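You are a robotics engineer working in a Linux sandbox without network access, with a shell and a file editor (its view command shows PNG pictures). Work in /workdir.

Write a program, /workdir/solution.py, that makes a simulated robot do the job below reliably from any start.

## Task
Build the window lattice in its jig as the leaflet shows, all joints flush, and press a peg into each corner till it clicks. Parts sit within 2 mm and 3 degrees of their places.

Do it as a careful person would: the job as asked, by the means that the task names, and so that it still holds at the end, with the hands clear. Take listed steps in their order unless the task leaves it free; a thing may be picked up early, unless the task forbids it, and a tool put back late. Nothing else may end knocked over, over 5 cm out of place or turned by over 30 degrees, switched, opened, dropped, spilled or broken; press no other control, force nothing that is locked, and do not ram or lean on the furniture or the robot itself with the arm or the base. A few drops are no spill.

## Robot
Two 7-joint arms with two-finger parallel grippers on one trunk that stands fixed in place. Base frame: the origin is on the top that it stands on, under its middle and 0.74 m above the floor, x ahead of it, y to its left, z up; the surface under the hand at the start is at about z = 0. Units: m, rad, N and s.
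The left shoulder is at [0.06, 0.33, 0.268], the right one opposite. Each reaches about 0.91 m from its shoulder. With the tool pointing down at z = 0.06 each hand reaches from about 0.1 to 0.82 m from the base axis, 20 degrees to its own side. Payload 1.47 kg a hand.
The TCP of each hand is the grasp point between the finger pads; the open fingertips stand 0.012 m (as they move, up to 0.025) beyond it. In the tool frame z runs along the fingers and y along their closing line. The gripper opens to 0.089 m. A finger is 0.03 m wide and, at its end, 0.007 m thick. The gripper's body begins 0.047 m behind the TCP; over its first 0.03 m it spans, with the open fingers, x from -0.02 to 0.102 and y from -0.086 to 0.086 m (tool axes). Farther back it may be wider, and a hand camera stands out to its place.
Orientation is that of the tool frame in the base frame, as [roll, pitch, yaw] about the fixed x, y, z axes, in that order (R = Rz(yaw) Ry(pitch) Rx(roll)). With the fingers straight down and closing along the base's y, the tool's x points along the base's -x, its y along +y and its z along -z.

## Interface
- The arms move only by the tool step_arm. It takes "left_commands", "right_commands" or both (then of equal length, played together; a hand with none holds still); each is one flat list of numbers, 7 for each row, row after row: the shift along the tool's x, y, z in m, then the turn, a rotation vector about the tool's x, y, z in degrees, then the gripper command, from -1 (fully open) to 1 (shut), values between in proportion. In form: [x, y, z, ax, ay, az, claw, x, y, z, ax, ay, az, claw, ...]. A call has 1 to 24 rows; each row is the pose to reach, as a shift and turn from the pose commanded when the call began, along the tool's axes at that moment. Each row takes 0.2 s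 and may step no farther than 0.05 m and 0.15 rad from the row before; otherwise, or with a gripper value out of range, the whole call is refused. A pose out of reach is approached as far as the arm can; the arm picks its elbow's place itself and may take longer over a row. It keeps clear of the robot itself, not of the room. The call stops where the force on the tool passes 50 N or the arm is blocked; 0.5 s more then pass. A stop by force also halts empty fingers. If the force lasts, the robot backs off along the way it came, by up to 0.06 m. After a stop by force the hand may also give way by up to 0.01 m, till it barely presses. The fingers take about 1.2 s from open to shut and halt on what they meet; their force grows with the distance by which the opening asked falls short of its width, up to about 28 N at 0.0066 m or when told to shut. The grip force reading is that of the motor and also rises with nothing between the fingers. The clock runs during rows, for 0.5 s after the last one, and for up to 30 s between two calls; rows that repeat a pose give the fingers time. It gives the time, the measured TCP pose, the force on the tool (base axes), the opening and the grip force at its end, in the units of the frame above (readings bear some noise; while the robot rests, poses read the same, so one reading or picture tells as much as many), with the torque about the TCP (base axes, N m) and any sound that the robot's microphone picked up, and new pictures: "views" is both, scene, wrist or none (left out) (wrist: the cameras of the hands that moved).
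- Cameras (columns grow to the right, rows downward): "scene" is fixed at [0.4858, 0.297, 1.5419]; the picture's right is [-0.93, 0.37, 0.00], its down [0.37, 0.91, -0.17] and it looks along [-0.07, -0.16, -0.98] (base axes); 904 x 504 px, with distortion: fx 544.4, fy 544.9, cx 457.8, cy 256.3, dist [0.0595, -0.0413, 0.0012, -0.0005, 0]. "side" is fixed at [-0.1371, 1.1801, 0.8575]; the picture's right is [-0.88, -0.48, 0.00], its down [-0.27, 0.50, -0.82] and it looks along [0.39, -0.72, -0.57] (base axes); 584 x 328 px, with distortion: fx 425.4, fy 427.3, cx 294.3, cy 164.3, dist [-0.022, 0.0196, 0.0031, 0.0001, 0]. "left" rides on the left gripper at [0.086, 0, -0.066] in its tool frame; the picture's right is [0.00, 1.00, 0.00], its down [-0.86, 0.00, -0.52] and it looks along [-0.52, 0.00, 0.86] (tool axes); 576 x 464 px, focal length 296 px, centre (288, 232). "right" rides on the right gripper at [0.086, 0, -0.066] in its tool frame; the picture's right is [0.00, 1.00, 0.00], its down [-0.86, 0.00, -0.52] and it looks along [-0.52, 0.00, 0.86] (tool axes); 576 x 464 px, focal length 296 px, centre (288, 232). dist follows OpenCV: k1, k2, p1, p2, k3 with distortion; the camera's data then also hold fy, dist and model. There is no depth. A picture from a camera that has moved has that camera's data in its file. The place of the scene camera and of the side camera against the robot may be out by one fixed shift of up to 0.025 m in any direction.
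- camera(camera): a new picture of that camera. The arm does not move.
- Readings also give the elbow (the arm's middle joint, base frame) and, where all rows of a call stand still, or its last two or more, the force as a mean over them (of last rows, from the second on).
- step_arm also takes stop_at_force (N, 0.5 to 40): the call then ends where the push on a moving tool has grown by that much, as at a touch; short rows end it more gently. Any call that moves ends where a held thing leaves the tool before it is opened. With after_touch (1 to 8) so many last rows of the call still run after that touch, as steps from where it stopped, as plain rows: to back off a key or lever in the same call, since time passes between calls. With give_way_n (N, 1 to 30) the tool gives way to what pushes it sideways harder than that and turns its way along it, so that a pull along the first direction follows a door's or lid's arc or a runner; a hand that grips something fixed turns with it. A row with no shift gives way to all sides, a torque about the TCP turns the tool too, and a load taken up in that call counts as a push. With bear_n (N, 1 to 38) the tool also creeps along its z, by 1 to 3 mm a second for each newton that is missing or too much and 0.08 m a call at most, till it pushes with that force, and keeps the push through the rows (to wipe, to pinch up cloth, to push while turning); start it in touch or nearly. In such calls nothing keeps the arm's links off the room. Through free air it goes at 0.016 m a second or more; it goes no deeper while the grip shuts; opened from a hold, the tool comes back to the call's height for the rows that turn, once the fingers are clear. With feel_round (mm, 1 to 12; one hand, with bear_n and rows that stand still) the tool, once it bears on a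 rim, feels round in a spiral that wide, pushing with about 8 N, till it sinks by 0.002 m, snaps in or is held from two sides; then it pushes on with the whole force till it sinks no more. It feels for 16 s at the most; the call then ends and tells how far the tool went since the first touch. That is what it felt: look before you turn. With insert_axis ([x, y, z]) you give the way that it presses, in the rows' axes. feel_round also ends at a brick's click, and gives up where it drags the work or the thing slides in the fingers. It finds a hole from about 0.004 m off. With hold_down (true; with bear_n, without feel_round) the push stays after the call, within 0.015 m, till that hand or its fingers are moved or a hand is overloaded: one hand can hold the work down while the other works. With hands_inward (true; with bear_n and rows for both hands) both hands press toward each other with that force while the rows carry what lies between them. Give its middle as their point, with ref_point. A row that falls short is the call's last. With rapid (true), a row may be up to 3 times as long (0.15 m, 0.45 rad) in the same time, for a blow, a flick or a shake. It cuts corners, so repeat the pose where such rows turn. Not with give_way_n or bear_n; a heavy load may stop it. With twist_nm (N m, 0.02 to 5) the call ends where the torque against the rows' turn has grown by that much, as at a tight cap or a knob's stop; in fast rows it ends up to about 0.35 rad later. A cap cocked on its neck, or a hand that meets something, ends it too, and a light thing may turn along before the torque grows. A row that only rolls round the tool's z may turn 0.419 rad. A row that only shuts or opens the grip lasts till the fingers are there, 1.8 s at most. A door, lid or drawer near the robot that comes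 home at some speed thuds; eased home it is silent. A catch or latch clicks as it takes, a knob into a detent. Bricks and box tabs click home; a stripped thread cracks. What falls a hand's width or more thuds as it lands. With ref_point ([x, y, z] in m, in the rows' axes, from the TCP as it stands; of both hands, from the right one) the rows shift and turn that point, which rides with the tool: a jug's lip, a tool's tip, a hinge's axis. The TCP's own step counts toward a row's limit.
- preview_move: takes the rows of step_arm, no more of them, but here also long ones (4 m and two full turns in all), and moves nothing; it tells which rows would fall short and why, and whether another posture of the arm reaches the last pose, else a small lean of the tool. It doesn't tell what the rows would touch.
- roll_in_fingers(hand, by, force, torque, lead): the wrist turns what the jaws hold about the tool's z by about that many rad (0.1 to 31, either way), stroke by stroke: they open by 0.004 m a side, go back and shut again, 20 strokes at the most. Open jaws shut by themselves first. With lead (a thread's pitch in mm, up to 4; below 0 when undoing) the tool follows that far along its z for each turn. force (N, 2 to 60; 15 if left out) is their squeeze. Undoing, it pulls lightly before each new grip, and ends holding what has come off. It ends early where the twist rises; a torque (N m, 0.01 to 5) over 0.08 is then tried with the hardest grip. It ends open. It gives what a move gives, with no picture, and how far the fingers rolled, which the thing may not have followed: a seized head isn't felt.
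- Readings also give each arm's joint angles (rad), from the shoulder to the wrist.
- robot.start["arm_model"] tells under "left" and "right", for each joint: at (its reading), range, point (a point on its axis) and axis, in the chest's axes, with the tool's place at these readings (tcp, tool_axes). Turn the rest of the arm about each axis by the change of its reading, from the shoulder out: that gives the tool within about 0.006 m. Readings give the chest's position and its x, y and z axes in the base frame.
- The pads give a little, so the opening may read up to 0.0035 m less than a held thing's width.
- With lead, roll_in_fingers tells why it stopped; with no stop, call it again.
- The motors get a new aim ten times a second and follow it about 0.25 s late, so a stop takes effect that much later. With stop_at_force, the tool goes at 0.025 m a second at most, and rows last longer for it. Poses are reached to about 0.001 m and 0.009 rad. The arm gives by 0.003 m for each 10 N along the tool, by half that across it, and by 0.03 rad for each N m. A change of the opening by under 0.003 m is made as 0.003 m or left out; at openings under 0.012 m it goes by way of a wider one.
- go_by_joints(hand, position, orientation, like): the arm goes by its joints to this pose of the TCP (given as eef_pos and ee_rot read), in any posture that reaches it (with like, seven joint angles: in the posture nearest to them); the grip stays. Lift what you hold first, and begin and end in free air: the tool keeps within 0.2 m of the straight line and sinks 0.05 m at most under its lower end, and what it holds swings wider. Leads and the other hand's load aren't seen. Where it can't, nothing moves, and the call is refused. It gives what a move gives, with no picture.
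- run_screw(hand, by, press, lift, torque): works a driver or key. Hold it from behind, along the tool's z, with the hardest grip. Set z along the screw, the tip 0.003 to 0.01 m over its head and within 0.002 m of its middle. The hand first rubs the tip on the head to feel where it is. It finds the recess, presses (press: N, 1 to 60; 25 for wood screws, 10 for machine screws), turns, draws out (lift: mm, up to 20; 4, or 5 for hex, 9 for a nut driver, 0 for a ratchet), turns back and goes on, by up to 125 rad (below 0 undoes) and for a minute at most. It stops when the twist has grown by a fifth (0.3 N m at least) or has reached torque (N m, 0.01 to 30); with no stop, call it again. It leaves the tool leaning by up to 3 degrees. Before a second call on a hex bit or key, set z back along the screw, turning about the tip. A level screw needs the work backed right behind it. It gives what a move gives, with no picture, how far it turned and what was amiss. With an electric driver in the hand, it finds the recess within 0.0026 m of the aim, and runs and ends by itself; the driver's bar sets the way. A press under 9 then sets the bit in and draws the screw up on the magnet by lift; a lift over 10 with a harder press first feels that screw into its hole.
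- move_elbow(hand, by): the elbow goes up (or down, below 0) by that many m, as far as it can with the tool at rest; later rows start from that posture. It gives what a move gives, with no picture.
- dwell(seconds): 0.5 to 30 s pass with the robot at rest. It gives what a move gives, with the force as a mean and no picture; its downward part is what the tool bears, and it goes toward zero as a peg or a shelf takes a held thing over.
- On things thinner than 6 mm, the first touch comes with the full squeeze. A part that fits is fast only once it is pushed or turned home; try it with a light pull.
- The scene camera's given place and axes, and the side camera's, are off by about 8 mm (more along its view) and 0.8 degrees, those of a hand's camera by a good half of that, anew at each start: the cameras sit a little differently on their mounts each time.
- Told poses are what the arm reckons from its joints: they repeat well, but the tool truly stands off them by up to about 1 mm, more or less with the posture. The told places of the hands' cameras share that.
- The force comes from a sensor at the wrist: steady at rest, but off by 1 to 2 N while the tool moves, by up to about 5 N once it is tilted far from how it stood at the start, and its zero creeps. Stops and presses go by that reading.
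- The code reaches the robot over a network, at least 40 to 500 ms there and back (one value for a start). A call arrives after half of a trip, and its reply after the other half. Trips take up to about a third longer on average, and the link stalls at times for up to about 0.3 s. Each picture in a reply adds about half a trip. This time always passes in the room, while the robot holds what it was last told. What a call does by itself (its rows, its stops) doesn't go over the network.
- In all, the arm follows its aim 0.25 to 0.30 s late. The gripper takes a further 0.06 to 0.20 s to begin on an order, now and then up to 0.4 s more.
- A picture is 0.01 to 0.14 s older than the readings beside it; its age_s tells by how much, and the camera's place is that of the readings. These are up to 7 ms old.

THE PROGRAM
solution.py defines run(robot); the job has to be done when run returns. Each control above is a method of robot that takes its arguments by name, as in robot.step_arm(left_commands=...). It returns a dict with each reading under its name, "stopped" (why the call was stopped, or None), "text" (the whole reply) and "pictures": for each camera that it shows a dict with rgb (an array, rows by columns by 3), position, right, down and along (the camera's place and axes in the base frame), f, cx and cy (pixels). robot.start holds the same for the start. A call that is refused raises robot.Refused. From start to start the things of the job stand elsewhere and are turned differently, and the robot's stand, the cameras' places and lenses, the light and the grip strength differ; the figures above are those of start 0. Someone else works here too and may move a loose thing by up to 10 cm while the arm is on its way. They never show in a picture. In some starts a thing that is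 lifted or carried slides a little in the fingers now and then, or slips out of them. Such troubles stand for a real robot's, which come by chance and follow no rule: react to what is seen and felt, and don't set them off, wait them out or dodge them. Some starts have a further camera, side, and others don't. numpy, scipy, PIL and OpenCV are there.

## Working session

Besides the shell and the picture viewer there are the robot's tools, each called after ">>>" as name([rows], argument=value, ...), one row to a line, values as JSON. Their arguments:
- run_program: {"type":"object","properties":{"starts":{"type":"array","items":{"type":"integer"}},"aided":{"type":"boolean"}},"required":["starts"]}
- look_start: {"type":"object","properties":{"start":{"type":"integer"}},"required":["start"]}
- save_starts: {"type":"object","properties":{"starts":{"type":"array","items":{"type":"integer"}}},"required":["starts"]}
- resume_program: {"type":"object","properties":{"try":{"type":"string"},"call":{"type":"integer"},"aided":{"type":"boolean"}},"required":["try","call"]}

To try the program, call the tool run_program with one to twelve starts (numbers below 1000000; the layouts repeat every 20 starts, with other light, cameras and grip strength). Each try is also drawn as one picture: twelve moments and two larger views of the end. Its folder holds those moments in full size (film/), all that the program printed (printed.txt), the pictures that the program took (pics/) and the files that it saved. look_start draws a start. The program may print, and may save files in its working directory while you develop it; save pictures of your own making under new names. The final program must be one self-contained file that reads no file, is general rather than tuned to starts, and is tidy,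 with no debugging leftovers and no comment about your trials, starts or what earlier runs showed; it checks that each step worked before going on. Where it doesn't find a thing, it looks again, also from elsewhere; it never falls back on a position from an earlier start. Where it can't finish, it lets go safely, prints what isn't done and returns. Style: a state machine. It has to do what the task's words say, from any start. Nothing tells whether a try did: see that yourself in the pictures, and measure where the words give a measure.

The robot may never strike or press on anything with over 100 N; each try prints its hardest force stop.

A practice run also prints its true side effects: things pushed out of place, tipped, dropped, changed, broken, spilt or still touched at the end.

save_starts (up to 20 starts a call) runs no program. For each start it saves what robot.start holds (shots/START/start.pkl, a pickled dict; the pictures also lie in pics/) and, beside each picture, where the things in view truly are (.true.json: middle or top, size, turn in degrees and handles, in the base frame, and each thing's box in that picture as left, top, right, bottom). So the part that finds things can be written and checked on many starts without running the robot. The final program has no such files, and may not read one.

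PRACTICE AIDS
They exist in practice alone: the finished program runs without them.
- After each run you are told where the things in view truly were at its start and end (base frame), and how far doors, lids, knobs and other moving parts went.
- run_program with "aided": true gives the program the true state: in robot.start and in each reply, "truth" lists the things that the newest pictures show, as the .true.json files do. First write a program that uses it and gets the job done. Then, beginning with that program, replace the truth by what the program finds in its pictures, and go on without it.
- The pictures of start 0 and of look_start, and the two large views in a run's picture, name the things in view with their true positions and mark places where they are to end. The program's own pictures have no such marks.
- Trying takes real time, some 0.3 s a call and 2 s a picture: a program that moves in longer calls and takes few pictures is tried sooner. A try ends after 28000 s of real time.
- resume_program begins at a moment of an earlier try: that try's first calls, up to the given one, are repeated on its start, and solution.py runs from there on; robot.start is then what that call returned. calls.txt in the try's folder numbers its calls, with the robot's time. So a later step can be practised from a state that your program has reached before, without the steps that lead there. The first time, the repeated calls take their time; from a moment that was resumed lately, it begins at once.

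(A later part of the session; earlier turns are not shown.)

```bash
cd /workdir && cat src/a_head.py src/b_kit.py src/c_view.py
```

```text
"""Builds the window lattice in its jig and pegs its corners.

The left hand lays the stiles and lower bars and sets the pegs, the right hand lays the
rails and cross bars. Everything is located with the hand cameras, by fitting the edges
of the kit's parts to the pictures. Lengths are in m, angles in rad, poses are 4 x 4.
"""
from contextlib import suppress
from dataclasses import dataclass, replace
from enum import Enum, auto
from functools import cached_property
from itertools import product

import cv2
import numpy as np
from numpy.linalg import inv, norm
from scipy.optimize import least_squares
from scipy.spatial.transform import Rotation

MM = 0.001
DEG = np.pi / 180
X, Y, Z = np.eye(3)

# ---------------------------------------------------------------------------- poses

FINGERS_DOWN = np.diag([-1.0, 1.0, -1.0, 1.0])


def pose_at(position=(0, 0, 0), yaw=0.0, pitch=0.0, roll=0.0):
    pose = np.eye(4)
    pose[:3, :3] = Rotation.from_euler("ZYX", [yaw, pitch, roll]).as_matrix()
    pose[:3, 3] = position
    return pose


def tool_at(position, yaw=0.0, tilt=0.0, roll=0.0):
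    """A tool pose. At yaw 0 the camera is on the robot's side; a positive tilt raises it."""
    return pose_at(position, yaw, tilt, roll) @ FINGERS_DOWN


def angles_of(pose):
    """Yaw, pitch and roll, as pose_at takes them."""
    return np.array([np.arctan2(pose[1, 0], pose[0, 0]),
                     -np.arcsin(np.clip(pose[2, 0], -1, 1)),
                     np.arctan2(pose[2, 1], pose[2, 2])])


def yaw_of(tool):
    return angles_of(tool @ FINGERS_DOWN)[0]


def tilt_of(tool):
    return angles_of(tool @ FINGERS_DOWN)[1]


def nudge(step):
    """The pose made of a shift, step[:3], and a rotation vector, step[3:]."""
    pose = np.eye(4)
    pose[:3, :3] = cv2.Rodrigues(np.array(step[3:6], float))[0]
    pose[:3, 3] = step[:3]
    return pose


def step_of(pose):
    """The inverse of nudge."""
    return np.r_[pose[:3, 3], Rotation.from_matrix(pose[:3, :3]).as_rotvec()]


def shifted(pose, shift):
    moved = pose.copy()
    moved[:3, 3] += shift
    return moved


def at_height(pose, z):
    return shifted(pose, (z - pose[2, 3]) * Z)


def apply(pose, points):
    return np.asarray(points) @ pose[:3, :3].T + pose[:3, 3]


def gap(a, b):
    """The distance and the angle between two poses."""
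    step = step_of(inv(a) @ b)
    return norm(step[:3]), norm(step[3:])


def wrap(angle, near=0.0, period=2 * np.pi):
    return (angle - near + period / 2) % period - period / 2 + near


def unit(vectors):
    return vectors / (norm(vectors, axis=-1, keepdims=True) + 1e-12)


# -------------------------------------------------------------------------- the kit
# An outline is an array of edge samples: point, direction, and the way into the face.
# That way rises at the foot of a chamfer.


def edge(start, end, inward, spacing=5 * MM):
    start, end = np.array(start), np.array(end)
    count = max(3, round(norm(end - start) / spacing))
    return [(p, unit(end - start), inward) for p in np.linspace(start, end, count + 2)[1:-1]]


def rim(centre, radius, count=12):
    """The edge of a hole in a level face."""
    spokes = [np.array([np.cos(a), np.sin(a), 0]) for a in np.arange(count) * 2 * np.pi / count]
    return [(centre + radius * spoke, np.cross(Z, spoke), spoke) for spoke in spokes]


def placed(pose, outline):
    moved = outline @ pose[:3, :3].T
    moved[:, 0] += pose[:3, 3]
    return moved


def lands(half_length, slots):
    """The stretches between slots that are given as (middle, half width)."""
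    cuts = [-half_length, *(c + s * w for c, w in sorted(slots) for s in (-1, 1)), half_length]
    return list(zip(cuts[::2], cuts[1::2]))


BAR_HEIGHT = 22 * MM
CHAMFER = 1.2 * MM
PLAY = 0.25 * MM
HOLE_RADIUS = 4.15 * MM
PLATE_TOP, COMB_TOP = 12 * MM, 20 * MM
LATTICE_TOP = PLATE_TOP + BAR_HEIGHT
JIG_HALF = np.array([147, 141.4]) * MM


@dataclass(frozen=True)
class Kind:
    """A kind of bar. Its frame lies in its middle, with x along it and z up.

    A bar that has toppled is the same kind with `turns` quarter turns about x.
    """

    name: str
    half_length: float
    half_width: float
    seats: tuple
    upper: bool
    colour: str
    grip_depth: float = 17 * MM
    turns: int = 0

    @property
    def half_size(self):
        section = self.half_width, BAR_HEIGHT / 2
        return np.array([self.half_length, *(section[::-1] if self.turns % 2 else section)])

    @property
    def notches(self):
        return [(c, k.half_width + PLAY) for k in KINDS if k.upper != self.upper for c in k.seats]

    @property
    def notched_face(self):
        return np.round(apply(pose_at(roll=self.turns * 90 * DEG), -Z if self.upper else Z))

    def seat(self, offset):
        """The bar's pose in the jig's frame."""
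        z = PLATE_TOP + BAR_HEIGHT / 2
        return pose_at((offset, 0, z), 90 * DEG) if self.upper else pose_at((0, offset, z))

    @cached_property
    def outline(self):
        """The edges of the face that is on top."""
        length, width, top = self.half_size
        opens, edges = self.notched_face, []
        for s in (1, -1):
            edges += edge((s * length, -width, top), (s * length, width, top), -s * X, 2 * MM)
            for start, end in lands(length, self.notches if opens[2] == 1 or opens[1] == s else []):
                edges += edge((start, s * width, top), (end, s * width, top), -s * Y)
            for x in (middle + s * half for middle, half in self.notches):
                if opens[2] == 1:
                    edges += edge((x, -width, top - CHAMFER), (x, width, top - CHAMFER), s * X + Z, 4 * MM)
                elif opens[1]:
                    edges += edge((x, 0, top), (x, opens[1] * width, top), s * X)
        if self is RAIL:
            edges += [e for x in STILE.seats for e in rim((x, 0, top), HOLE_RADIUS)]
        return np.array(edges)


STILE = Kind("stile", 138 * MM, 11 * MM, (-0.110, 0.110), False, "red")
LOWER = Kind("lower bar", 138 * MM, 6 * MM, (-0.054, 0.0, 0.054), False, "pale")
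RAIL = Kind("rail", 136 * MM, 11 * MM, (0.112, -0.112), True, "red", 12 * MM)
CROSS = Kind("cross bar", 136 * MM, 6 * MM, (0.066, -0.066, 0.022, -0.022), True, "yellow")
KINDS = (STILE, LOWER, RAIL, CROSS)


def jig_outline():
    pockets = [(c, w - PLAY / 2) for c, w in RAIL.notches]
    back, front, z = STILE.half_length + PLAY, 127 * MM, COMB_TOP - CHAMFER
    edges = []
    for s in (1, -1):
        for start, end in lands(JIG_HALF[1], pockets):
            edges += edge((s * front, start, z), (s * front, end, z), s * X + Z)
        for c, w in pockets:
            edges += edge((s * back, c - w, z), (s * back, c + w, z), s * X + Z)
            for t in (1, -1):
                edges += edge((s * back, c + t * w, z), (s * front, c + t * w, z), t * Y + Z)
        y = s * JIG_HALF[1]
        edges += edge((-0.115, y, PLATE_TOP), (0.115, y, PLATE_TOP), -s * Y, 10 * MM)
    return np.array(edges)


JIG_OUTLINE = jig_outline()


# ------------------------------------------------------------------------- pictures

FINGER_REACH = 25 * MM
FULL_OPENING = 89 * MM
CAMERA_PLACE = np.array([0.086, 0.0, -0.066])


def eye_at(eye, yaw, tilt):
    """The tool pose that brings the camera to that place."""
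    tool = tool_at((0, 0, 0), yaw, tilt)
    return shifted(tool, eye - apply(tool, CAMERA_PLACE))


class View:
    """A picture with its camera; `told` is the camera's pose before its mount is corrected."""

    def __init__(self, picture, tool=None, opening=None, mount=np.eye(4), table_tone=0):
        self.rgb = np.asarray(picture["rgb"], np.float32)
        self.focal = picture["f"]
        self.centre = np.array([picture["cx"], picture["cy"]]) - 0.5
        self.tool, self.opening, self.table_tone = tool, opening, table_tone
        self.told = np.eye(4)
        self.told[:3] = np.transpose([picture[k] for k in ("right", "down", "along", "position")])
        if tool is not None:
            self.told[:3, 3] = apply(tool, CAMERA_PLACE)
        self.pose = self.told @ mount

    @property
    def eye(self):
        return self.pose[:3, 3]

    def project(self, points, pose=None):
        pose = self.pose if pose is None else pose
        local = (points - pose[:3, 3]) @ pose[:3, :3]
        return local[..., :2] / np.maximum(local[..., 2:], MM) * self.focal + self.centre

    def on_plane(self, pixels, z):
        flat = (np.asarray(pixels) - self.centre) / self.focal
        rays = flat @ self.pose[:3, :2].T + self.pose[:3, 2]
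        return self.eye + rays * (z - self.eye[2]) / rays[..., 2:]

    @cached_property
    def clear(self):
        """1 where the hand's own fingers don't hide the scene."""
        mask = np.zeros(self.rgb.shape[:2], np.float32)
        mask[2:-2, 2:-2] = 1
        if self.tool is None:
            return mask
        half = self.opening / 2
        tip = FINGER_REACH - 13 * MM * (self.opening / FULL_OPENING) ** 3
        # Sections of a finger: distance from its tip, its inner face and its outer face.
        sections = np.array([[-1, -0.5, 8], [19, -0.5, 8], [20, -0.5, 14], [40, -0.5, 15],
                             [50, 0, 22], [100, 5, 72]]) * MM
        solids = [[(x, side * (half + y), tip - back)
                   for back, *faces in sections[k:k + 2] for x in (-0.017, 0.017) for y in faces]
                  for side, k in product((1, -1), range(len(sections) - 1))]
        body = list(product((-0.02, 0.02), (-0.06, 0.06), (-0.045, -0.08)))
        for corners in solids + [body]:
            cv2.fillConvexPoly(mask, cv2.convexHull(np.int32(self.project(apply(self.tool, corners)))), 0)
        return mask

    @cached_property
    def tones(self):
        """Lightness, redness and yellowness, as logarithms and relative to the table's."""
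        red, green, blue = np.log(cv2.GaussianBlur(self.rgb, (0, 0), 0.8) + 6).transpose(2, 0, 1)
        return np.dstack([(red + green) / 2, red - green, green - blue]) - np.float32(self.table_tone)

    def sees(self, points):
        return sample(self.clear, self.project(points)) > 0.99


def sample(image, pixels, method=cv2.INTER_LINEAR):
    """The image's values at fractional pixels; 0 outside it."""
    grid = np.float32(np.clip(pixels, -9, 9999))
    values = cv2.remap(image, grid if grid.ndim == 3 else grid.reshape(1, -1, 2), None, method)
    return values.reshape(grid.shape[:-1] + image.shape[2:])
```

```bash
cd /workdir && cat src/d_fit.py src/d_jig.py src/d_parts.py src/d_pegs.py
```

```text
# --------------------------------------------------------------------- edge fitting


def find_edges(view, pose, outline, reach):
    """Looks across each sample of an outline, at that pose in the camera's frame, for its edge.

    Returns the pixels found, the outward normals, and which samples were seen and found.
    """
    points, along, inward = placed(pose, outline).transpose(1, 0, 2)
    at, ahead, inside = (view.project(points + MM * d, np.eye(4)) for d in (0, along, inward))
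    tangent = unit(ahead - at)
    normal = tangent[:, ::-1] * [1, -1]
    normal *= np.where(np.sum(normal * (inside - at), 1) > 0, -1, 1)[:, None]
    steps = np.arange(-reach - 1.5, reach + 1.6, 0.5)
    line = at[:, None] + steps[:, None] * normal[:, None]
    sight = (inv(pose)[:3, 3] - outline[:, 0]) * outline[:, 2]
    grazed_chamfer = (outline[:, 2, 2] == 1) & (norm(sight[:, :2], axis=1) > sight[:, 2])
    seen = (sample(view.clear, line).min(1) > 0.99) & (points[:, 2] > 0.02) & ~grazed_chamfer
    colours = np.mean([sample(view.rgb, line + k * tangent[:, None], cv2.INTER_CUBIC)
                       for k in (-1, 0, 1)], axis=0)
    face = colours[:, :2].mean(1, keepdims=True)
    # Shade changes the lightness within a face, so a change of hue counts for more.
    change = colours - face
    change -= 0.5 * unit(face) * np.sum(change * unit(face), 2, keepdims=True)
    distance = norm(change, axis=2) / (norm(face, axis=2) + 60)
    slope = distance[:, 2:] - distance[:, :-2]
    peak = slope[:, 1:-1].argmax(1) + 1
    before, best, after = (slope[np.arange(len(at)), peak + k] for k in (-1, 0, 1))
    offset = steps[peak + 1] + 0.25 * (after - before) / np.maximum(2 * best - before - after, 1e-6)
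    found = seen & (best > 0.018) & (best >= np.maximum(before, after))
    return at + np.where(found, offset, 0)[:, None] * normal, normal, seen, found


def solve(views, outline, poses_in_views, spread, reaches):
    """Fits the parameters of poses_in_views, which start at 0 and are known to `spread`.

    `outline` is an array, or a function of the eye's place in the model's frame. Returns the
    parameters and, for each view, which samples were seen and which of them matched.
    """
    spread = np.asarray(spread, float)
    x = np.zeros(len(spread))

    def misses(x):
        return [np.sum((view.project(apply(pose, points), np.eye(4)) - pixels) * normal, 1)
                for view, pose, (points, pixels, normal, _, _)
                in zip(views, poses_in_views(x * spread), matches)]

    for reach in reaches:
        matches = []
        for view, pose in zip(views, poses_in_views(x * spread)):
            edges = outline(inv(pose)[:3, 3]) if callable(outline) else outline
            matches.append((edges[:, 0], *find_edges(view, pose, edges, reach)))
        found = np.concatenate([m[4] for m in matches])
        miss = np.concatenate(misses(x))[found]
        slopes = np.transpose([(np.concatenate(misses(x + d))[found] - miss) / 0.01
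                               for d in 0.01 * np.eye(len(x))])
        step = np.zeros(len(x))
        for scale in np.geomspace(reach, max(0.4, reach / 6), 6):
            weighted = slopes.T / (1 + ((miss + slopes @ step) / scale) ** 2)
            step = -np.linalg.solve(weighted @ slopes + np.eye(len(x)), weighted @ miss + x)
        x += step
    return x * spread, [(m[3], m[4] & (abs(miss) < 1)) for m, miss in zip(matches, misses(x))]


@dataclass
class Fit:
    """A fitted pose, with the outline's samples that were seen and that matched, view after view."""

    pose: np.ndarray
    seen: np.ndarray
    matched: np.ndarray

    def share(self, which):
        which = np.resize(which, len(self.seen))
        return self.matched[which].sum() / max(self.seen[which].sum(), 5)

    @property
    def support(self):
        return self.matched.sum() / max(self.seen.sum(), 12)


def leeway(shift, turn):
    """How far a pose may be off, from mm and degrees along and about its own axes."""
    return np.r_[np.ones(3) * shift * MM, np.ones(3) * turn * DEG]


def fit(views, outline, pose, spread, reaches=(4, 3, 2, 1.5)):
    starts = [inv(view.pose) @ pose for view in views]
    step, marks = solve(views, outline, lambda x: [s @ nudge(x) for s in starts], spread, reaches)
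    return Fit(pose @ nudge(step), *np.hstack(marks))


# ------------------------------------------------------------------ finding the jig


def level_grid(low, high, z, pitch):
    x, y = np.meshgrid(*(np.arange(a, b, pitch) for a, b in zip(low, high)), indexing="ij")
    return np.dstack([x, y, np.full(x.shape, z)])


def spot_jig(views):
    """The rough pose of the jig's green plate, or None."""
    pitch = 3 * MM
    grid = level_grid((0, -0.55), (0.8, 0.55), PLATE_TOP, pitch)
    green = np.zeros(grid.shape[:2], np.float32)
    for view in views:
        redness, seen = sample(view.tones[..., 1], view.project(grid)), view.sees(grid)
        if seen.any():
            green[seen & (redness < np.percentile(redness[seen], 65) - 0.2)] = 1
    size = int(0.26 / pitch)
    share = cv2.blur(green, (size, size), borderType=cv2.BORDER_CONSTANT)
    if share.max() < 0.7:
        return None
    middle = grid[np.unravel_index(share.argmax(), share.shape)]
    green = cv2.morphologyEx(green, cv2.MORPH_OPEN, np.ones((9, 9))) > 0
    plate = grid[green & (abs(grid - middle).max(2) < 0.17)]
    centre, (along, across), angle = cv2.minAreaRect(np.float32(plate[:, :2] / MM))
    return pose_at((*np.multiply(centre, MM), 0), wrap(angle * DEG, 0, 90 * DEG))


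def calibrate(views):
    """The camera's mount and the jig's pose, from views of the jig from several sides."""
    sightings = []
    for view in views:
        rough = spot_jig([view])
        if rough is not None:
            tries = [fit([view], JIG_OUTLINE, rough @ pose_at(shift * X), leeway((10, 10, 5), (0.5, 0.5, 3)),
                         (6, 5, 4, 3, 2)) for shift in (0, -7 * MM, 7 * MM)]
            best = max(tries, key=lambda f: f.support)
            if best.support > 0.6:
                sightings.append((view, inv(view.pose) @ best.pose))
    if len(sightings) < len(views):
        return None
    first = views[0].pose @ sightings[0][1]
    jig = pose_at((*first[:2, 3], 0), angles_of(first)[0])
    spread = np.r_[leeway(5, 0.5), leeway((20, 20, 0.2), (0.03, 0.03, 3))]

    def poses(x):
        return [inv(view.told @ nudge(x[:6])) @ jig @ nudge(x[6:]) for view in views]

    def misses(x):
        points = JIG_OUTLINE[::10, 0]
        pairs = zip(poses(x * spread), sightings)
        return np.r_[np.ravel([apply(a, points) - apply(b, points) for a, (_, b) in pairs]) / MM, x]

    rough = least_squares(misses, np.zeros(12)).x * spread
    step, marks = solve(views, JIG_OUTLINE, lambda x: poses(rough + x), spread, (3, 2, 1.5))
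    if min(Fit(jig, *mark).support for mark in marks) < 0.55:
        return None
    x = rough + step
    return nudge(x[:6]), jig @ nudge(x[6:])


# ----------------------------------------------------------------- finding the bars

# For each wood: weights of the tones that make it stand out, and its tones.
WOODS = {"red": ((1.4, 4.0, 0.0), (0.08, 0.23, 0.10)),
         "pale": ((1.8, -1.5, -1.5), (0.48, -0.08, -0.03)),
         "yellow": ((1.2, -1.0, 3.0), (0.33, 0.06, 0.24))}
PLATE_TONE = (-0.07, -0.29, -0.04)
FLAT = leeway((4, 4, 0.5), (0.2, 0.2, 2))
LOOSE = leeway((4, 4, 4), (1, 1, 2))


def table_tone(view):
    grid = level_grid(view.eye[:2] - 0.2, view.eye[:2] + 0.2, 0, 5 * MM)
    return view.table_tone + np.median(sample(view.tones, view.project(grid))[view.sees(grid)], axis=0)


def stripes(view, kind):
    """Level poses of bar-long stripes of the kind's wood, best first."""
    pitch, radius, z = 2 * MM, 0.45, BAR_HEIGHT - 5 * MM
    middle = view.on_plane(view.centre, z)[:2]
    grid = level_grid(middle - radius, middle + radius, z, pitch)
    wood = sample(view.tones @ np.float32(WOODS[kind.colour][0]), view.project(grid))
    wood[~view.sees(grid)] = np.nan
    size, length = len(grid), int(2 * kind.half_length / pitch) | 1
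    peaks = []
    for angle in np.arange(0, 180, 1.5):
        turn = cv2.getRotationMatrix2D((size / 2, size / 2), angle, 1)
        flat = cv2.warpAffine(wood, turn, (size, size), flags=cv2.WARP_INVERSE_MAP | cv2.INTER_LINEAR,
                              borderValue=np.nan)
        for flank in (4, 7):
            inner = np.minimum(np.roll(flat, flank - 3, 1), np.roll(flat, 3 - flank, 1))
            ridge = np.nan_to_num(inner - np.maximum(np.roll(flat, flank, 1), np.roll(flat, -flank, 1)))
            score = cv2.blur(np.clip(2 * ridge, 0, 1), (1, length), borderType=cv2.BORDER_CONSTANT)
            tops = (score > 0.2) & (score == cv2.dilate(score, np.ones((length, 7), np.uint8)))
            for row, column in zip(*np.nonzero(tops)):
                place = middle - radius + pitch * (turn @ [column, row, 1])[::-1]
                peaks.append((score[row, column], place, angle * DEG))
    found = []
    for _, place, yaw in sorted(peaks, key=lambda peak: -peak[0]):
        pose = pose_at((*place, z), wrap(yaw, 0, np.pi))
        if not any(same_bar(pose, other) for other in found) and wood_of(view, pose) == kind.colour:
            found.append(pose)
    return found[:10]


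def same_bar(a, b):
    along, across, _ = abs((inv(b) @ a)[:3, 3])
    return along < 0.15 and across < 9 * MM and abs(a[:3, 0] @ b[:3, 0]) > np.cos(12 * DEG)


def wood_of(view, stripe):
    """Which wood shows along a stripe; or "table" or "plate"."""
    points = apply(stripe, np.linspace(-0.13 * X, 0.13 * X, 60))
    tones = {"table": (0, 0, 0), "plate": PLATE_TONE, **{name: wood[1] for name, wood in WOODS.items()}}
    seen = sample(view.tones, view.project(points))[view.sees(points)]
    nearest = norm((seen[:, None] - list(tones.values())) * (0.2, 1, 1), axis=2).argmin(1)
    return list(tones)[np.bincount(nearest, minlength=1).argmax()]


@dataclass
class Sighting:
    """A bar as it lies, with a mark from 0 to 1 for how well it fits the pictures."""

    kind: Kind
    pose: np.ndarray
    mark: float


def stray_notches(views, kind, pose):
    """The share of notches that show in the halves of the top face that ought to be plain."""
    _, width, top = kind.half_size
    shares = [0]
    for side in (1, -1):
        if kind.notched_face @ (0, side, 1) < 1:
            walls = [(middle + s * half, side * width / 2, top) for middle, half in kind.notches for s in (1, -1)]
            lines = apply(pose, np.array(walls)[:, None] + np.linspace(-2.5 * MM * X, 2.5 * MM * X, 6))
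            steps = [np.ptp(sample(view.tones[..., 0], view.project(lines)), axis=1)[view.sees(lines).all(1)]
                     for view in views]
            shares.append(np.mean(np.concatenate([*steps, [0]]) > 0.08))
    return max(shares)


def fit_bar(views, kind, pose, reaches=(3, 2, 1.5)):
    result = fit(views, kind.outline, pose, LOOSE, reaches)
    x, across = kind.outline[:, 0, 0], abs(kind.outline[:, 1, 0]) < 0.9
    weakest = min(result.share(part) for part in (across, x > 0.1, x < -0.1))
    return Sighting(kind, result.pose, (result.support + weakest - stray_notches(views, kind, result.pose)) / 2)


def fit_sides(views, kind, axis, eye, lifts):
    """Fits the two long sides of a bar that lay along that axis as seen from the eye."""
    length, width, top = kind.half_size
    sides = np.array([e for s in (1, -1) for e in edge((-length, s * width, top), (length, s * width, top), -s * Y)])
    rays = apply(axis, [-length * X, length * X]) - eye
    fits = []
    for *heights, aside in product(lifts, lifts, (0, -4 * MM, 4 * MM)):
        ends = eye + rays * (np.c_[heights] + top - eye[2]) / rays[:, 2:]
        x, y, z = unit(ends[1] - ends[0])
        pose = pose_at(ends.mean(0), np.arctan2(y, x), -np.arcsin(z)) @ pose_at(aside * Y)
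        fits.append(fit(views, sides, pose, LOOSE if len(lifts) > 1 else FLAT, (5, 3, 2)))
    return max(fits, key=lambda result: result.support).pose


def slide_home(views, kind, pose):
    """The best fit of a bar that lies somewhere along that pose's x axis."""
    across = kind.outline[abs(kind.outline[:, 1, 0]) < 0.9]

    def edges_found(start):
        return sum(find_edges(view, inv(view.pose) @ start, outline, 1.5)[3].mean()
                   for view in views for outline in (across, kind.outline))

    starts = sorted((pose @ pose_at(slide * MM * X) for slide in range(-60, 61, 2)), key=edges_found)
    return max((fit_bar(views, kind, start) for start in starts[-8:]), key=lambda bar: bar.mark)


def make_out_bar(views, kind, axis, eye, good):
    """The bar near that axis: upright on the table if its mark is good, else raised, tilted or toppled."""
    bars = [slide_home(views, kind, fit_sides(views, kind, axis, eye, [0]))]
    if bars[0].mark < good:
        for lies in ((kind, replace(kind, turns=2)), (replace(kind, turns=1), replace(kind, turns=3))):
            pose = fit_sides(views, lies[0], axis, eye, [0, 0.017, 0.034])
            bars += [slide_home(views, lie, pose) for lie in lies]
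    return max(bars, key=lambda bar: bar.mark - 0.05 * bool(bar.kind.turns))


def fit_held_bar(view, kind, expected):
    """The pose of the bar in the fingers, where it may have sunk and pivoted."""
    best = fit([view], kind.outline, expected, leeway((1, 1, 0.15), (0.2, 0.1, 0.5)), (5, 3, 2, 2))
    pivot = pose_at(apply(inv(expected), view.tool[:3, 3]) * X)
    needed = best.support + 0.12
    for sunk, pitch in product((0, 3, 6, 9), range(-15, 16, 3)) if needed < 1 else ():
        slid = expected @ pivot @ pose_at(-sunk * MM * Z, pitch=pitch * DEG) @ inv(pivot)
        result = fit([view], kind.outline, slid, leeway((2, 1, 1), (0.2, 1, 0.5)), (5, 3, 2, 2))
        if result.support > needed:
            best, needed = result, result.support
    return best


def hidden_by(kind, pose, eye, points):
    """Which points a bar at that pose hides from the eye, or nearly hides."""
    eye, points = apply(inv(pose), eye), apply(inv(pose), points)
    half = kind.half_size + 1.5 * MM
    crossings = (np.array([-half, half])[:, None] - eye) / (points - eye + 1e-9)
    return crossings.min(0).max(1) < np.minimum(crossings.max(0).min(1), 1)


def refit_jig(view, jig, laid, held=()):
    """The jig's pose as this view shows it, from its own edges and those of the bars laid."""
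    bars = [(kind, kind.seat(offset)) for kind, offset in laid]
    eye = apply(inv(jig), view.eye)
    outlines = [placed(pose, kind.outline) for kind, pose in bars] + [JIG_OUTLINE]
    for k, bar in enumerate(bars + [(kind, inv(jig) @ pose) for kind, pose in held]):
        outlines = [edges if k == j < len(bars) else edges[~hidden_by(*bar, eye, edges[:, 0])]
                    for j, edges in enumerate(outlines)]
    return fit([view], np.concatenate(outlines), jig, leeway((1, 1, 0.2), (0.05, 0.05, 0.3)), (4, 3, 2, 1.5))


# ----------------------------------------------------------------- finding the pegs
# A peg's frame lies in the middle of its head, with x toward its tip.

HEAD_RADIUS = 8 * MM
PEG_CROWN, PEG_SHOULDER, PEG_TIP = -7.75 * MM, 5.25 * MM, 25.25 * MM
PEG_PROFILES = ([(PEG_CROWN, 5.5 * MM), (-PEG_SHOULDER, HEAD_RADIUS), (PEG_SHOULDER, HEAD_RADIUS)],
                [(PEG_SHOULDER, 4 * MM), (PEG_TIP - 3 * MM, 4 * MM), (PEG_TIP, 2.5 * MM)])
PEG_SOLIDS = [np.array([(x, r * np.cos(a), r * np.sin(a)) for x, r in profile for a in np.arange(24) * 15 * DEG])
              for profile in PEG_PROFILES]
PEG_WEIGHTS = np.float32((-1, 0.8, 0))
# The ways in which a peg rests, as its pitch and its height: lying level, lying on its
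# tip, hanging in a hole of its stand, and standing on its head.
PEG_RESTS = ((0, HEAD_RADIUS), (13 * DEG, 9 * MM), (90 * DEG, 31 * MM), (-90 * DEG, -PEG_CROWN))


def peg_outline(eye):
    """The silhouette of head and shaft as seen from the eye."""
    sight = unit(-eye)
    plane = np.linalg.svd(sight[None])[2][1:]

    def flatten(points):
        return np.float32((points - eye) @ plane.T / ((points - eye) @ sight)[:, None] * norm(eye) / MM)

    hulls = [solid[cv2.convexHull(flatten(solid), returnPoints=False)[:, 0]] for solid in PEG_SOLIDS]
    edges = []
    for hull, other in zip(hulls, hulls[::-1]):
        sides = np.roll(hull, -1, 0) - hull
        lengths = norm(sides @ plane.T, axis=1)
        stations = np.arange(0, lengths.sum(), 2 * MM)
        side = np.searchsorted(lengths.cumsum(), stations)
        points = hull[side] + sides[side] * (1 - (lengths.cumsum()[side] - stations) / lengths[side])[:, None]
        inward = unit(np.cross(sides[side], sight))
        inward *= np.sign(np.sum(inward * (hull.mean(0) - points), 1))[:, None]
        cover = flatten(other)
        free = [cv2.pointPolygonTest(cover, point.tolist(), True) < -0.7 for point in flatten(points)]
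        edges.append(np.stack([points, np.cross(inward, sight), inward], 1)[free])
    return np.concatenate(edges)


def dark_spots(view):
    """Places that look like a peg's head, best first."""
    pitch, radius = 2 * MM, view.eye[2]
    middle = view.on_plane(view.centre, 0)[:2]
    grid = level_grid(middle - radius, middle + radius, HEAD_RADIUS, pitch)
    dark = sample(view.tones @ PEG_WEIGHTS, view.project(grid))
    dark = np.where(view.sees(grid), np.minimum(dark, 0.7), 0.2)

    def around(distance):
        steps = np.round(np.array(rim((0, 0, 0), distance / pitch))[:, 0, :2]).astype(int)
        return np.sort([np.roll(dark, step, (0, 1)) for step in steps], axis=0)

    score = cv2.GaussianBlur(np.minimum(dark, around(5 * MM)[2]) - around(15 * MM)[7], (0, 0), 0.7)
    tops = (score > 0.1) & (score == cv2.dilate(score, np.ones((13, 13), np.uint8)))
    return grid[tops][np.argsort(-score[tops])][:30]


def peg_mark(view, pose):
    """The share of the silhouette at which a peg's dark wood stands out from what is around it."""
    points, _, inward = placed(pose, peg_outline(apply(inv(pose), view.eye))).transpose(1, 0, 2)
    inside, outside = (sample(view.tones, view.project(points + d * inward)) for d in (2 * MM, -2.5 * MM))
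    dark = (inside @ PEG_WEIGHTS > 0.25) & ((inside - outside) @ PEG_WEIGHTS > 0.15)
    return np.sum(dark & view.sees(points)) / (len(points) + 3)


def make_out_peg(views, spot, eye):
    """The best fit of a peg whose head was seen at that spot from the eye."""
    pegs = []
    for pitch, z in PEG_RESTS:
        head = eye + (spot - eye) * (z - eye[2]) / (spot[2] - eye[2])
        upright = abs(pitch) > 1
        spread = leeway((1, 4, 4), 0.5) if upright else leeway((4, 4, 0.3), (0.1, 0.5, 20))
        for yaw in [0] if upright else range(0, 360, 20):
            pose = fit(views, peg_outline, pose_at(head, yaw * DEG, pitch), spread, (6, 4, 2, 1.5)).pose
            result = fit(views, peg_outline, pose_at(pose[:3, 3], angles_of(pose)[0], pitch), spread, [1.5])
            mark = np.mean([peg_mark(view, result.pose) for view in views])
            pegs.append(Sighting(None, result.pose, (2 * mark + result.support) / 3))
    return max(pegs, key=lambda peg: peg.mark)
```

```bash
cd /workdir && cat src/e_arm.py src/f_grips.py
```

```text
# ----------------------------------------------------------------------------- arms

TRAVEL_HEIGHT = 0.18
# The corners of the camera, the gripper's body and the wrist, in the tool's frame.
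HAND = np.array([*product([0.105], (-0.03, 0.03), (-0.045, -0.11)),
                 *product((-0.02, 0.02), (-0.07, 0.07), [-0.04]),
                 *product((-0.045, 0.045), (-0.045, 0.045), (-0.11, -0.2, -0.3))])


def in_the_open(points, jig):
    """Which points keep clear of the leaflet, which leans back behind the jig, and of the wall."""
    x, y, z = apply(inv(jig), points).T
    at_leaflet = (x > 0.16 + 0.4 * z) & (abs(y) < 0.25) & (z < 0.28)
    return ~at_leaflet & (x < 0.35)


class Setback(Exception):
    """A step didn't work out; the state machine recovers and tries again."""


class Arm:
    """One arm with its gripper and camera."""

    def __init__(self, robot, name, readings):
        self.robot, self.name, self.readings = robot, name, readings
        self.side = 1 if name == "left" else -1
        self.model = robot.start["arm_model"][name]
        self.chest = np.array(robot.start["chest position"])
        self.shoulder = self.chest + self.model["point"][0]
        self.height_error = 0.0
        self.mount = np.eye(4)
        self.jig = None
        self.table_tone = np.zeros(3)
        self.aim = self.pose
        self.asked_opening = self.opening
        self.heard = ""

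    def read(self, key):
        return self.readings[f"{self.name}_{key}"]

    @property
    def pose(self):
        return pose_at(self.read("eef_pos") - self.height_error * Z, *self.read("ee_rot")[::-1])

    @property
    def opening(self):
        return self.read("gripper_width")

    @property
    def force(self):
        return np.array(self.read("force"))

    def heard_click(self):
        return any(line.startswith("heard") and ("snap" in line or "click" in line)
                   for line in self.heard.splitlines())

    def look(self):
        picture = self.robot.camera(camera=self.name)["pictures"][self.name]
        return View(picture, self.pose, self.opening, self.mount, self.table_tone)

    def middle_yaw(self, pose):
        """The tool's yaw at which the last joint would be in the middle of its range."""
        wrist = apply(pose, -0.2 * Z) - self.shoulder
        return np.arctan2(wrist[1], wrist[0]) + np.pi

    def twist(self, pose):
        """How far the last joint would be from the middle of its range."""
        return abs(wrap(yaw_of(pose) - self.middle_yaw(pose)))

    def tool_for(self, joints):
        """The tool's pose at these joint angles."""
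        model = self.model
        tool = pose_at(model["tcp"])
        tool[:3, :3] = np.transpose(model["tool_axes"])
        for angle, zero, point, axis in reversed(list(zip(joints, model["at"], model["point"], model["axis"]))):
            tool = nudge([*point, *np.multiply(axis, angle - zero)]) @ shifted(tool, np.negative(point))
        return shifted(tool, self.chest)

    def posture(self, pose):
        """The joint angles that come nearest to the pose with the elbow upright."""
        middle = self.middle_yaw(pose)
        guess = [self.side * (np.pi - middle), 0, 0, 2.2, 0, 1.2, self.side * wrap(yaw_of(pose) - middle)]
        return least_squares(lambda q: np.append(self.tool_for(q) - pose, q[2]), guess, max_nfev=15).x

    def suits(self, pose):
        """Whether the hand has room at that pose, and the arm is likely to reach it."""
        if self.jig is not None and not in_the_open(apply(pose, HAND), self.jig).all():
            return False
        joints = self.posture(pose)
        excess = joints - np.clip(joints, *np.transpose(self.model["range"]))
        return abs(excess[:6]).max() < 0.12 and gap(self.tool_for(joints), pose)[0] < MM

    def path(self, goals, stride, turn):
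        """Poses through the goals, turning the way that keeps the last joint in its range."""
        last = np.r_[self.aim[:3, 3], angles_of(self.aim @ FINGERS_DOWN)]
        last[3] = wrap(last[3], self.middle_yaw(self.aim) + self.side * self.read("joint angles")[6])
        poses = []
        for goal in goals:
            end = np.r_[goal[:3, 3], angles_of(goal @ FINGERS_DOWN)]
            middle = self.middle_yaw(goal)
            end[3] = wrap(end[3], np.clip(last[3], middle - 15 * DEG, middle + 15 * DEG))
            way = end - last
            count = int(max(norm(way[:3]) / stride, norm(way[3:]) / turn)) + 1
            poses += [tool_at(q[:3], *q[3:]) for q in np.linspace(last, end, count + 1)[1:]]
            last = end
        return poses

    def rows(self, poses):
        claw = np.clip(1 - 2 * self.asked_opening / FULL_OPENING, -1, 1)
        steps = [step_of(inv(self.aim) @ pose) for pose in poses]
        numbers = [float(v) for step in steps for v in (*step[:3], *step[3:] / DEG, claw)]
        return {f"{self.name}_commands": numbers}

    def play(self, poses, **options):
        """Runs the poses as rows. Returns why the arm stopped early, or None."""
        for first in range(0, len(poses), 20):
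            batch = poses[first:first + 20]
            reply = self.robot.step_arm(**self.rows(batch), **options)
            self.readings.update(reply)
            self.heard += reply["text"] + "\n"
            self.aim = batch[-1]
            if reply["stopped"]:
                self.aim = self.pose
                return reply["stopped"]
            if "out of reach" in reply["text"]:
                self.aim = self.pose
                raise Setback(f"the {self.name} hand fell short")
        return None

    def trust_reading(self, share):
        """Draws the pose believed to be commanded toward the measured one."""
        self.aim = self.aim @ nudge(share * step_of(inv(self.aim) @ self.pose))

    def can_reach(self, *goals):
        reply = self.robot.preview_move(**self.rows(self.path(goals, 0.1, 0.6)[-24:]))
        return "fall short" not in reply["text"]

    def move(self, *goals, speed=0.2, spin=0.6):
        stopped = self.play(self.path(goals, speed * 0.2, spin * 0.2))
        distance, angle = gap(self.pose, goals[-1])
        if stopped or distance > 10 * MM or angle > 4 * DEG:
            self.trust_reading(1)
            raise Setback(f"the {self.name} hand didn't get there ({stopped})")
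        self.trust_reading(0.3)

    def swing(self, goal):
        """Goes by the joints to a pose in free air. Returns False if there is no way."""
        try:
            reply = self.robot.go_by_joints(
                hand=self.name, position=(goal[:3, 3] + self.height_error * Z).tolist(),
                orientation=angles_of(goal)[::-1].tolist(), like=self.posture(goal).tolist())
        except self.robot.Refused:
            return False
        self.readings.update(reply)
        self.aim = self.pose if reply["stopped"] else goal
        if reply["stopped"]:
            raise Setback(f"the {self.name} hand didn't get there ({reply['stopped']})")
        return True

    def off_foot(self, pose, distance):
        """The pose, shifted outward if it is nearer than that to the arm's own foot."""
        outward = (pose[:3, 3] - self.shoulder) * (1, 1, 0)
        return shifted(pose, unit(outward + 0.1 * X) * max(distance - norm(outward), 0))

    def approach(self, goal, *later, opening=FULL_OPENING):
        """Goes to the goal over the top of everything, if it and the later poses are in reach."""
        if not all(self.suits(pose) for pose in (goal, *later)):
            return False
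        self.rise(TRAVEL_HEIGHT)
        outside = self.off_foot(goal, 0.16 * (goal[2, 3] < TRAVEL_HEIGHT))
        if not self.swing(at_height(outside, max(goal[2, 3], TRAVEL_HEIGHT))):
            return False
        if opening != self.asked_opening:
            self.grip(opening)
        if not self.can_reach(outside, goal, *later):
            return False
        self.move(outside, goal)
        return True

    def travel(self, goal):
        if not self.approach(goal):
            raise Setback(f"out of the {self.name} hand's reach")

    def park(self):
        self.travel(tool_at(self.shoulder + (0.12, self.side * 0.29, 0.08), self.side * 200 * DEG))

    def straighten(self):
        """Brings the elbow back up if it has had to lean aside."""
        if abs(self.read("joint angles")[2]) > 0.9:
            self.move(at_height(self.aim, max(self.aim[2, 3], 0.14)), speed=0.1)
            self.swing(self.aim)

    def settle(self, goal):
        """Homes in on a near pose. A small sway first gets the motors past their dead band."""
        for attempt in range(3):
            distance, angle = gap(self.pose, goal)
            if distance < (0.6 + 0.1 * attempt) * MM and angle < 0.004 + 0.001 * attempt:
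                return
            self.trust_reading(0.5 if attempt else 0)
            sway = shifted(goal, 1.5 * MM * Z) @ pose_at(roll=(-1) ** attempt * 0.7 * DEG)
            self.play(self.path([sway], 0.01, 0.05) + [sway, sway, goal, goal])

    def feel(self, shift, force, **options):
        """Shifts the tool slowly. Returns whether a touch of that force ended the move."""
        start = self.aim
        stopped = self.play(self.path([shifted(start, shift)], 3.3 * MM, 0.05), stop_at_force=force, **options)
        if stopped:
            self.aim = shifted(start, unit(shift) * (unit(shift) @ (self.pose - start)[:3, 3]))
        return bool(stopped)

    def press(self, force, done):
        """Pushes down ever harder, yielding sideways, until done() or until that force is reached."""
        rest = self.force
        for _ in range(20):
            push = self.force - rest
            if done() or push[2] > force:
                return
            inward = unit((self.shoulder - self.aim[:3, 3]) * (1, 1, 0))
            goal = shifted(self.aim, (0.2 * push * (1, 1, 0) + inward - 3 * Z) * MM)
            self.play(self.path([goal], 2 * MM, 0.05))

    def rise(self, height):
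        """Withdraws the fingers along their length, then goes up to that height, or as far as it can."""
        clear = self.aim @ pose_at(-0.03 * Z)
        if self.aim[2, 3] < height - 0.01:
            with suppress(Setback):
                self.move(clear, at_height(clear, max(clear[2, 3], height)), speed=0.12)

    def grip(self, opening):
        self.asked_opening = opening
        self.play([self.aim])

# ---------------------------------------------------------------------------- grips

PEG_TILT = 57 * DEG


def grip_places(kind):
    """Where along a bar the fingers will fit into the lattice.

    A toppled bar is taken toward one end, which leaves room for the other hand.
    """
    if kind.turns:
        return -0.075, -0.11
    return (-0.027, 0.027, -0.08, 0.08) if kind.upper else (0, -0.044, 0.044, -0.086, 0.086)


def grip_on(kind, along, spare=0.0):
    """The tool's pose in the frame of a bar that it grips from above."""
    top = kind.half_size[2]
    return tool_at((along, 0, max(top - kind.grip_depth, 3 * MM - top) + spare + FINGER_REACH))


def clutter(views, points):
    """How unlike the bare table these points look, from 0 to 1."""
    tones = [np.where(view.sees(points)[:, None], sample(view.tones, view.project(points)), 1) for view in views]
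    return np.clip(norm(np.array(tones) * (3, 8, 8), axis=2) - 0.6, 0, 1).mean()


def finger_room(width, z):
    """Points that the open fingers pass on either side of a part of that width."""
    return [(x, s * (width / 2 + y * MM), z) for x in np.linspace(-0.015, 0.015, 11)
            for y in (5, 7, 9, 12, 15, 19) for s in (1, -1)]


def inward_roll(arm, bar):
    """Far from the jig the hand leans inward, away from whatever stands next to the workplace."""
    return bar[0, 0] * np.interp(bar[1, 3] - arm.jig[1, 3], (-0.46, -0.39, 0.39, 0.46), (-17, 0, 0, 17)) * DEG


def bar_grips(arm, bar, views):
    """Tool poses that grip the bar, each with the pose that the bar then takes, best first."""
    kind, (yaw, pitch, roll) = bar.kind, angles_of(bar.pose)
    _, half_width, top = kind.half_size
    middle = np.r_[bar.pose[:2, 3], max(bar.pose[2, 3], top)]
    lean = inward_roll(arm, bar.pose) * min(top / half_width, 1)
    grips = []
    for along, aside, turn in product(grip_places(kind), (0, 2.5 * MM, -2.5 * MM), (0, np.pi)):
        gripped = pose_at(middle, yaw, pitch, roll + lean) @ pose_at(aside * Y)
        tool = gripped @ pose_at(yaw=turn) @ grip_on(kind, along, 0.012 * abs(lean))
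        room = apply(bar.pose @ pose_at(aside * Y, turn) @ pose_at(along * X), finger_room(2 * half_width, top))
        cost = clutter(views, room) + 2 * abs(along) + 30 * abs(aside) + 0.08 * arm.twist(tool)
        grips.append((cost, tool, gripped))
    return [grip[1:] for grip in sorted(grips, key=lambda grip: grip[0])]


def low_grip(tilt):
    """The tool pose that has its pads round a head that lies on the origin, just clear of the ground."""
    if not tilt:
        return tool_at((FINGER_REACH + 1.5 * MM) * Z)
    tool = tool_at((0, 0, 0), tilt=tilt)
    corner = np.array([np.sign(tilt) * 8 * MM * np.cos(tilt) ** 2, 0, 1.2 * MM])
    return shifted(tool, corner - apply(tool, (-0.015 * np.sign(tilt), 0, FINGER_REACH)))


def peg_grips(arm, peg, views):
    """Tool poses that take a peg across its head or end to end, each with that width, best first."""
    yaw, pitch, _ = angles_of(peg)
    ground = max(peg[2, 3] - HEAD_RADIUS, 0) * (peg[2, 3] > 15 * MM)
    if abs(pitch) > 80 * DEG:
        yaw, ways = 0, [((0, 0, 0), turn * DEG, 2 * HEAD_RADIUS, 0) for turn in range(0, 360, 45)]
    else:
        ways = [((along, 0, 0), turn, 2 * HEAD_RADIUS, abs(along) * 8)
                for along, turn in product((0, 0.008, -0.008), (0, np.pi))]
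        ways += [(((PEG_CROWN + PEG_TIP) / 2, aside, 0), turn, PEG_TIP - PEG_CROWN, abs(aside) * 8)
                 for aside, turn in product((0, 0.009, -0.009), (np.pi / 2, -np.pi / 2))]
    grips = []
    for (place, turn, width, off_centre), tilt in product(ways, (0, 30 * DEG, -22 * DEG, PEG_TILT)):
        frame = pose_at((*peg[:2, 3], ground), yaw) @ pose_at(place, turn)
        tool = frame @ low_grip(tilt)
        cost = (clutter(views, apply(frame, finger_room(width, 0))) * (not ground) + off_centre + 9 * width
                + max(0.3 * tilt, -0.6 * tilt) + 0.15 * (arm.twist(tool) / np.pi) ** 8)
        if not (tilt and off_centre):
            grips.append((cost, tool, width))
    return [grip[1:] for grip in sorted(grips, key=lambda grip: grip[0])]
```

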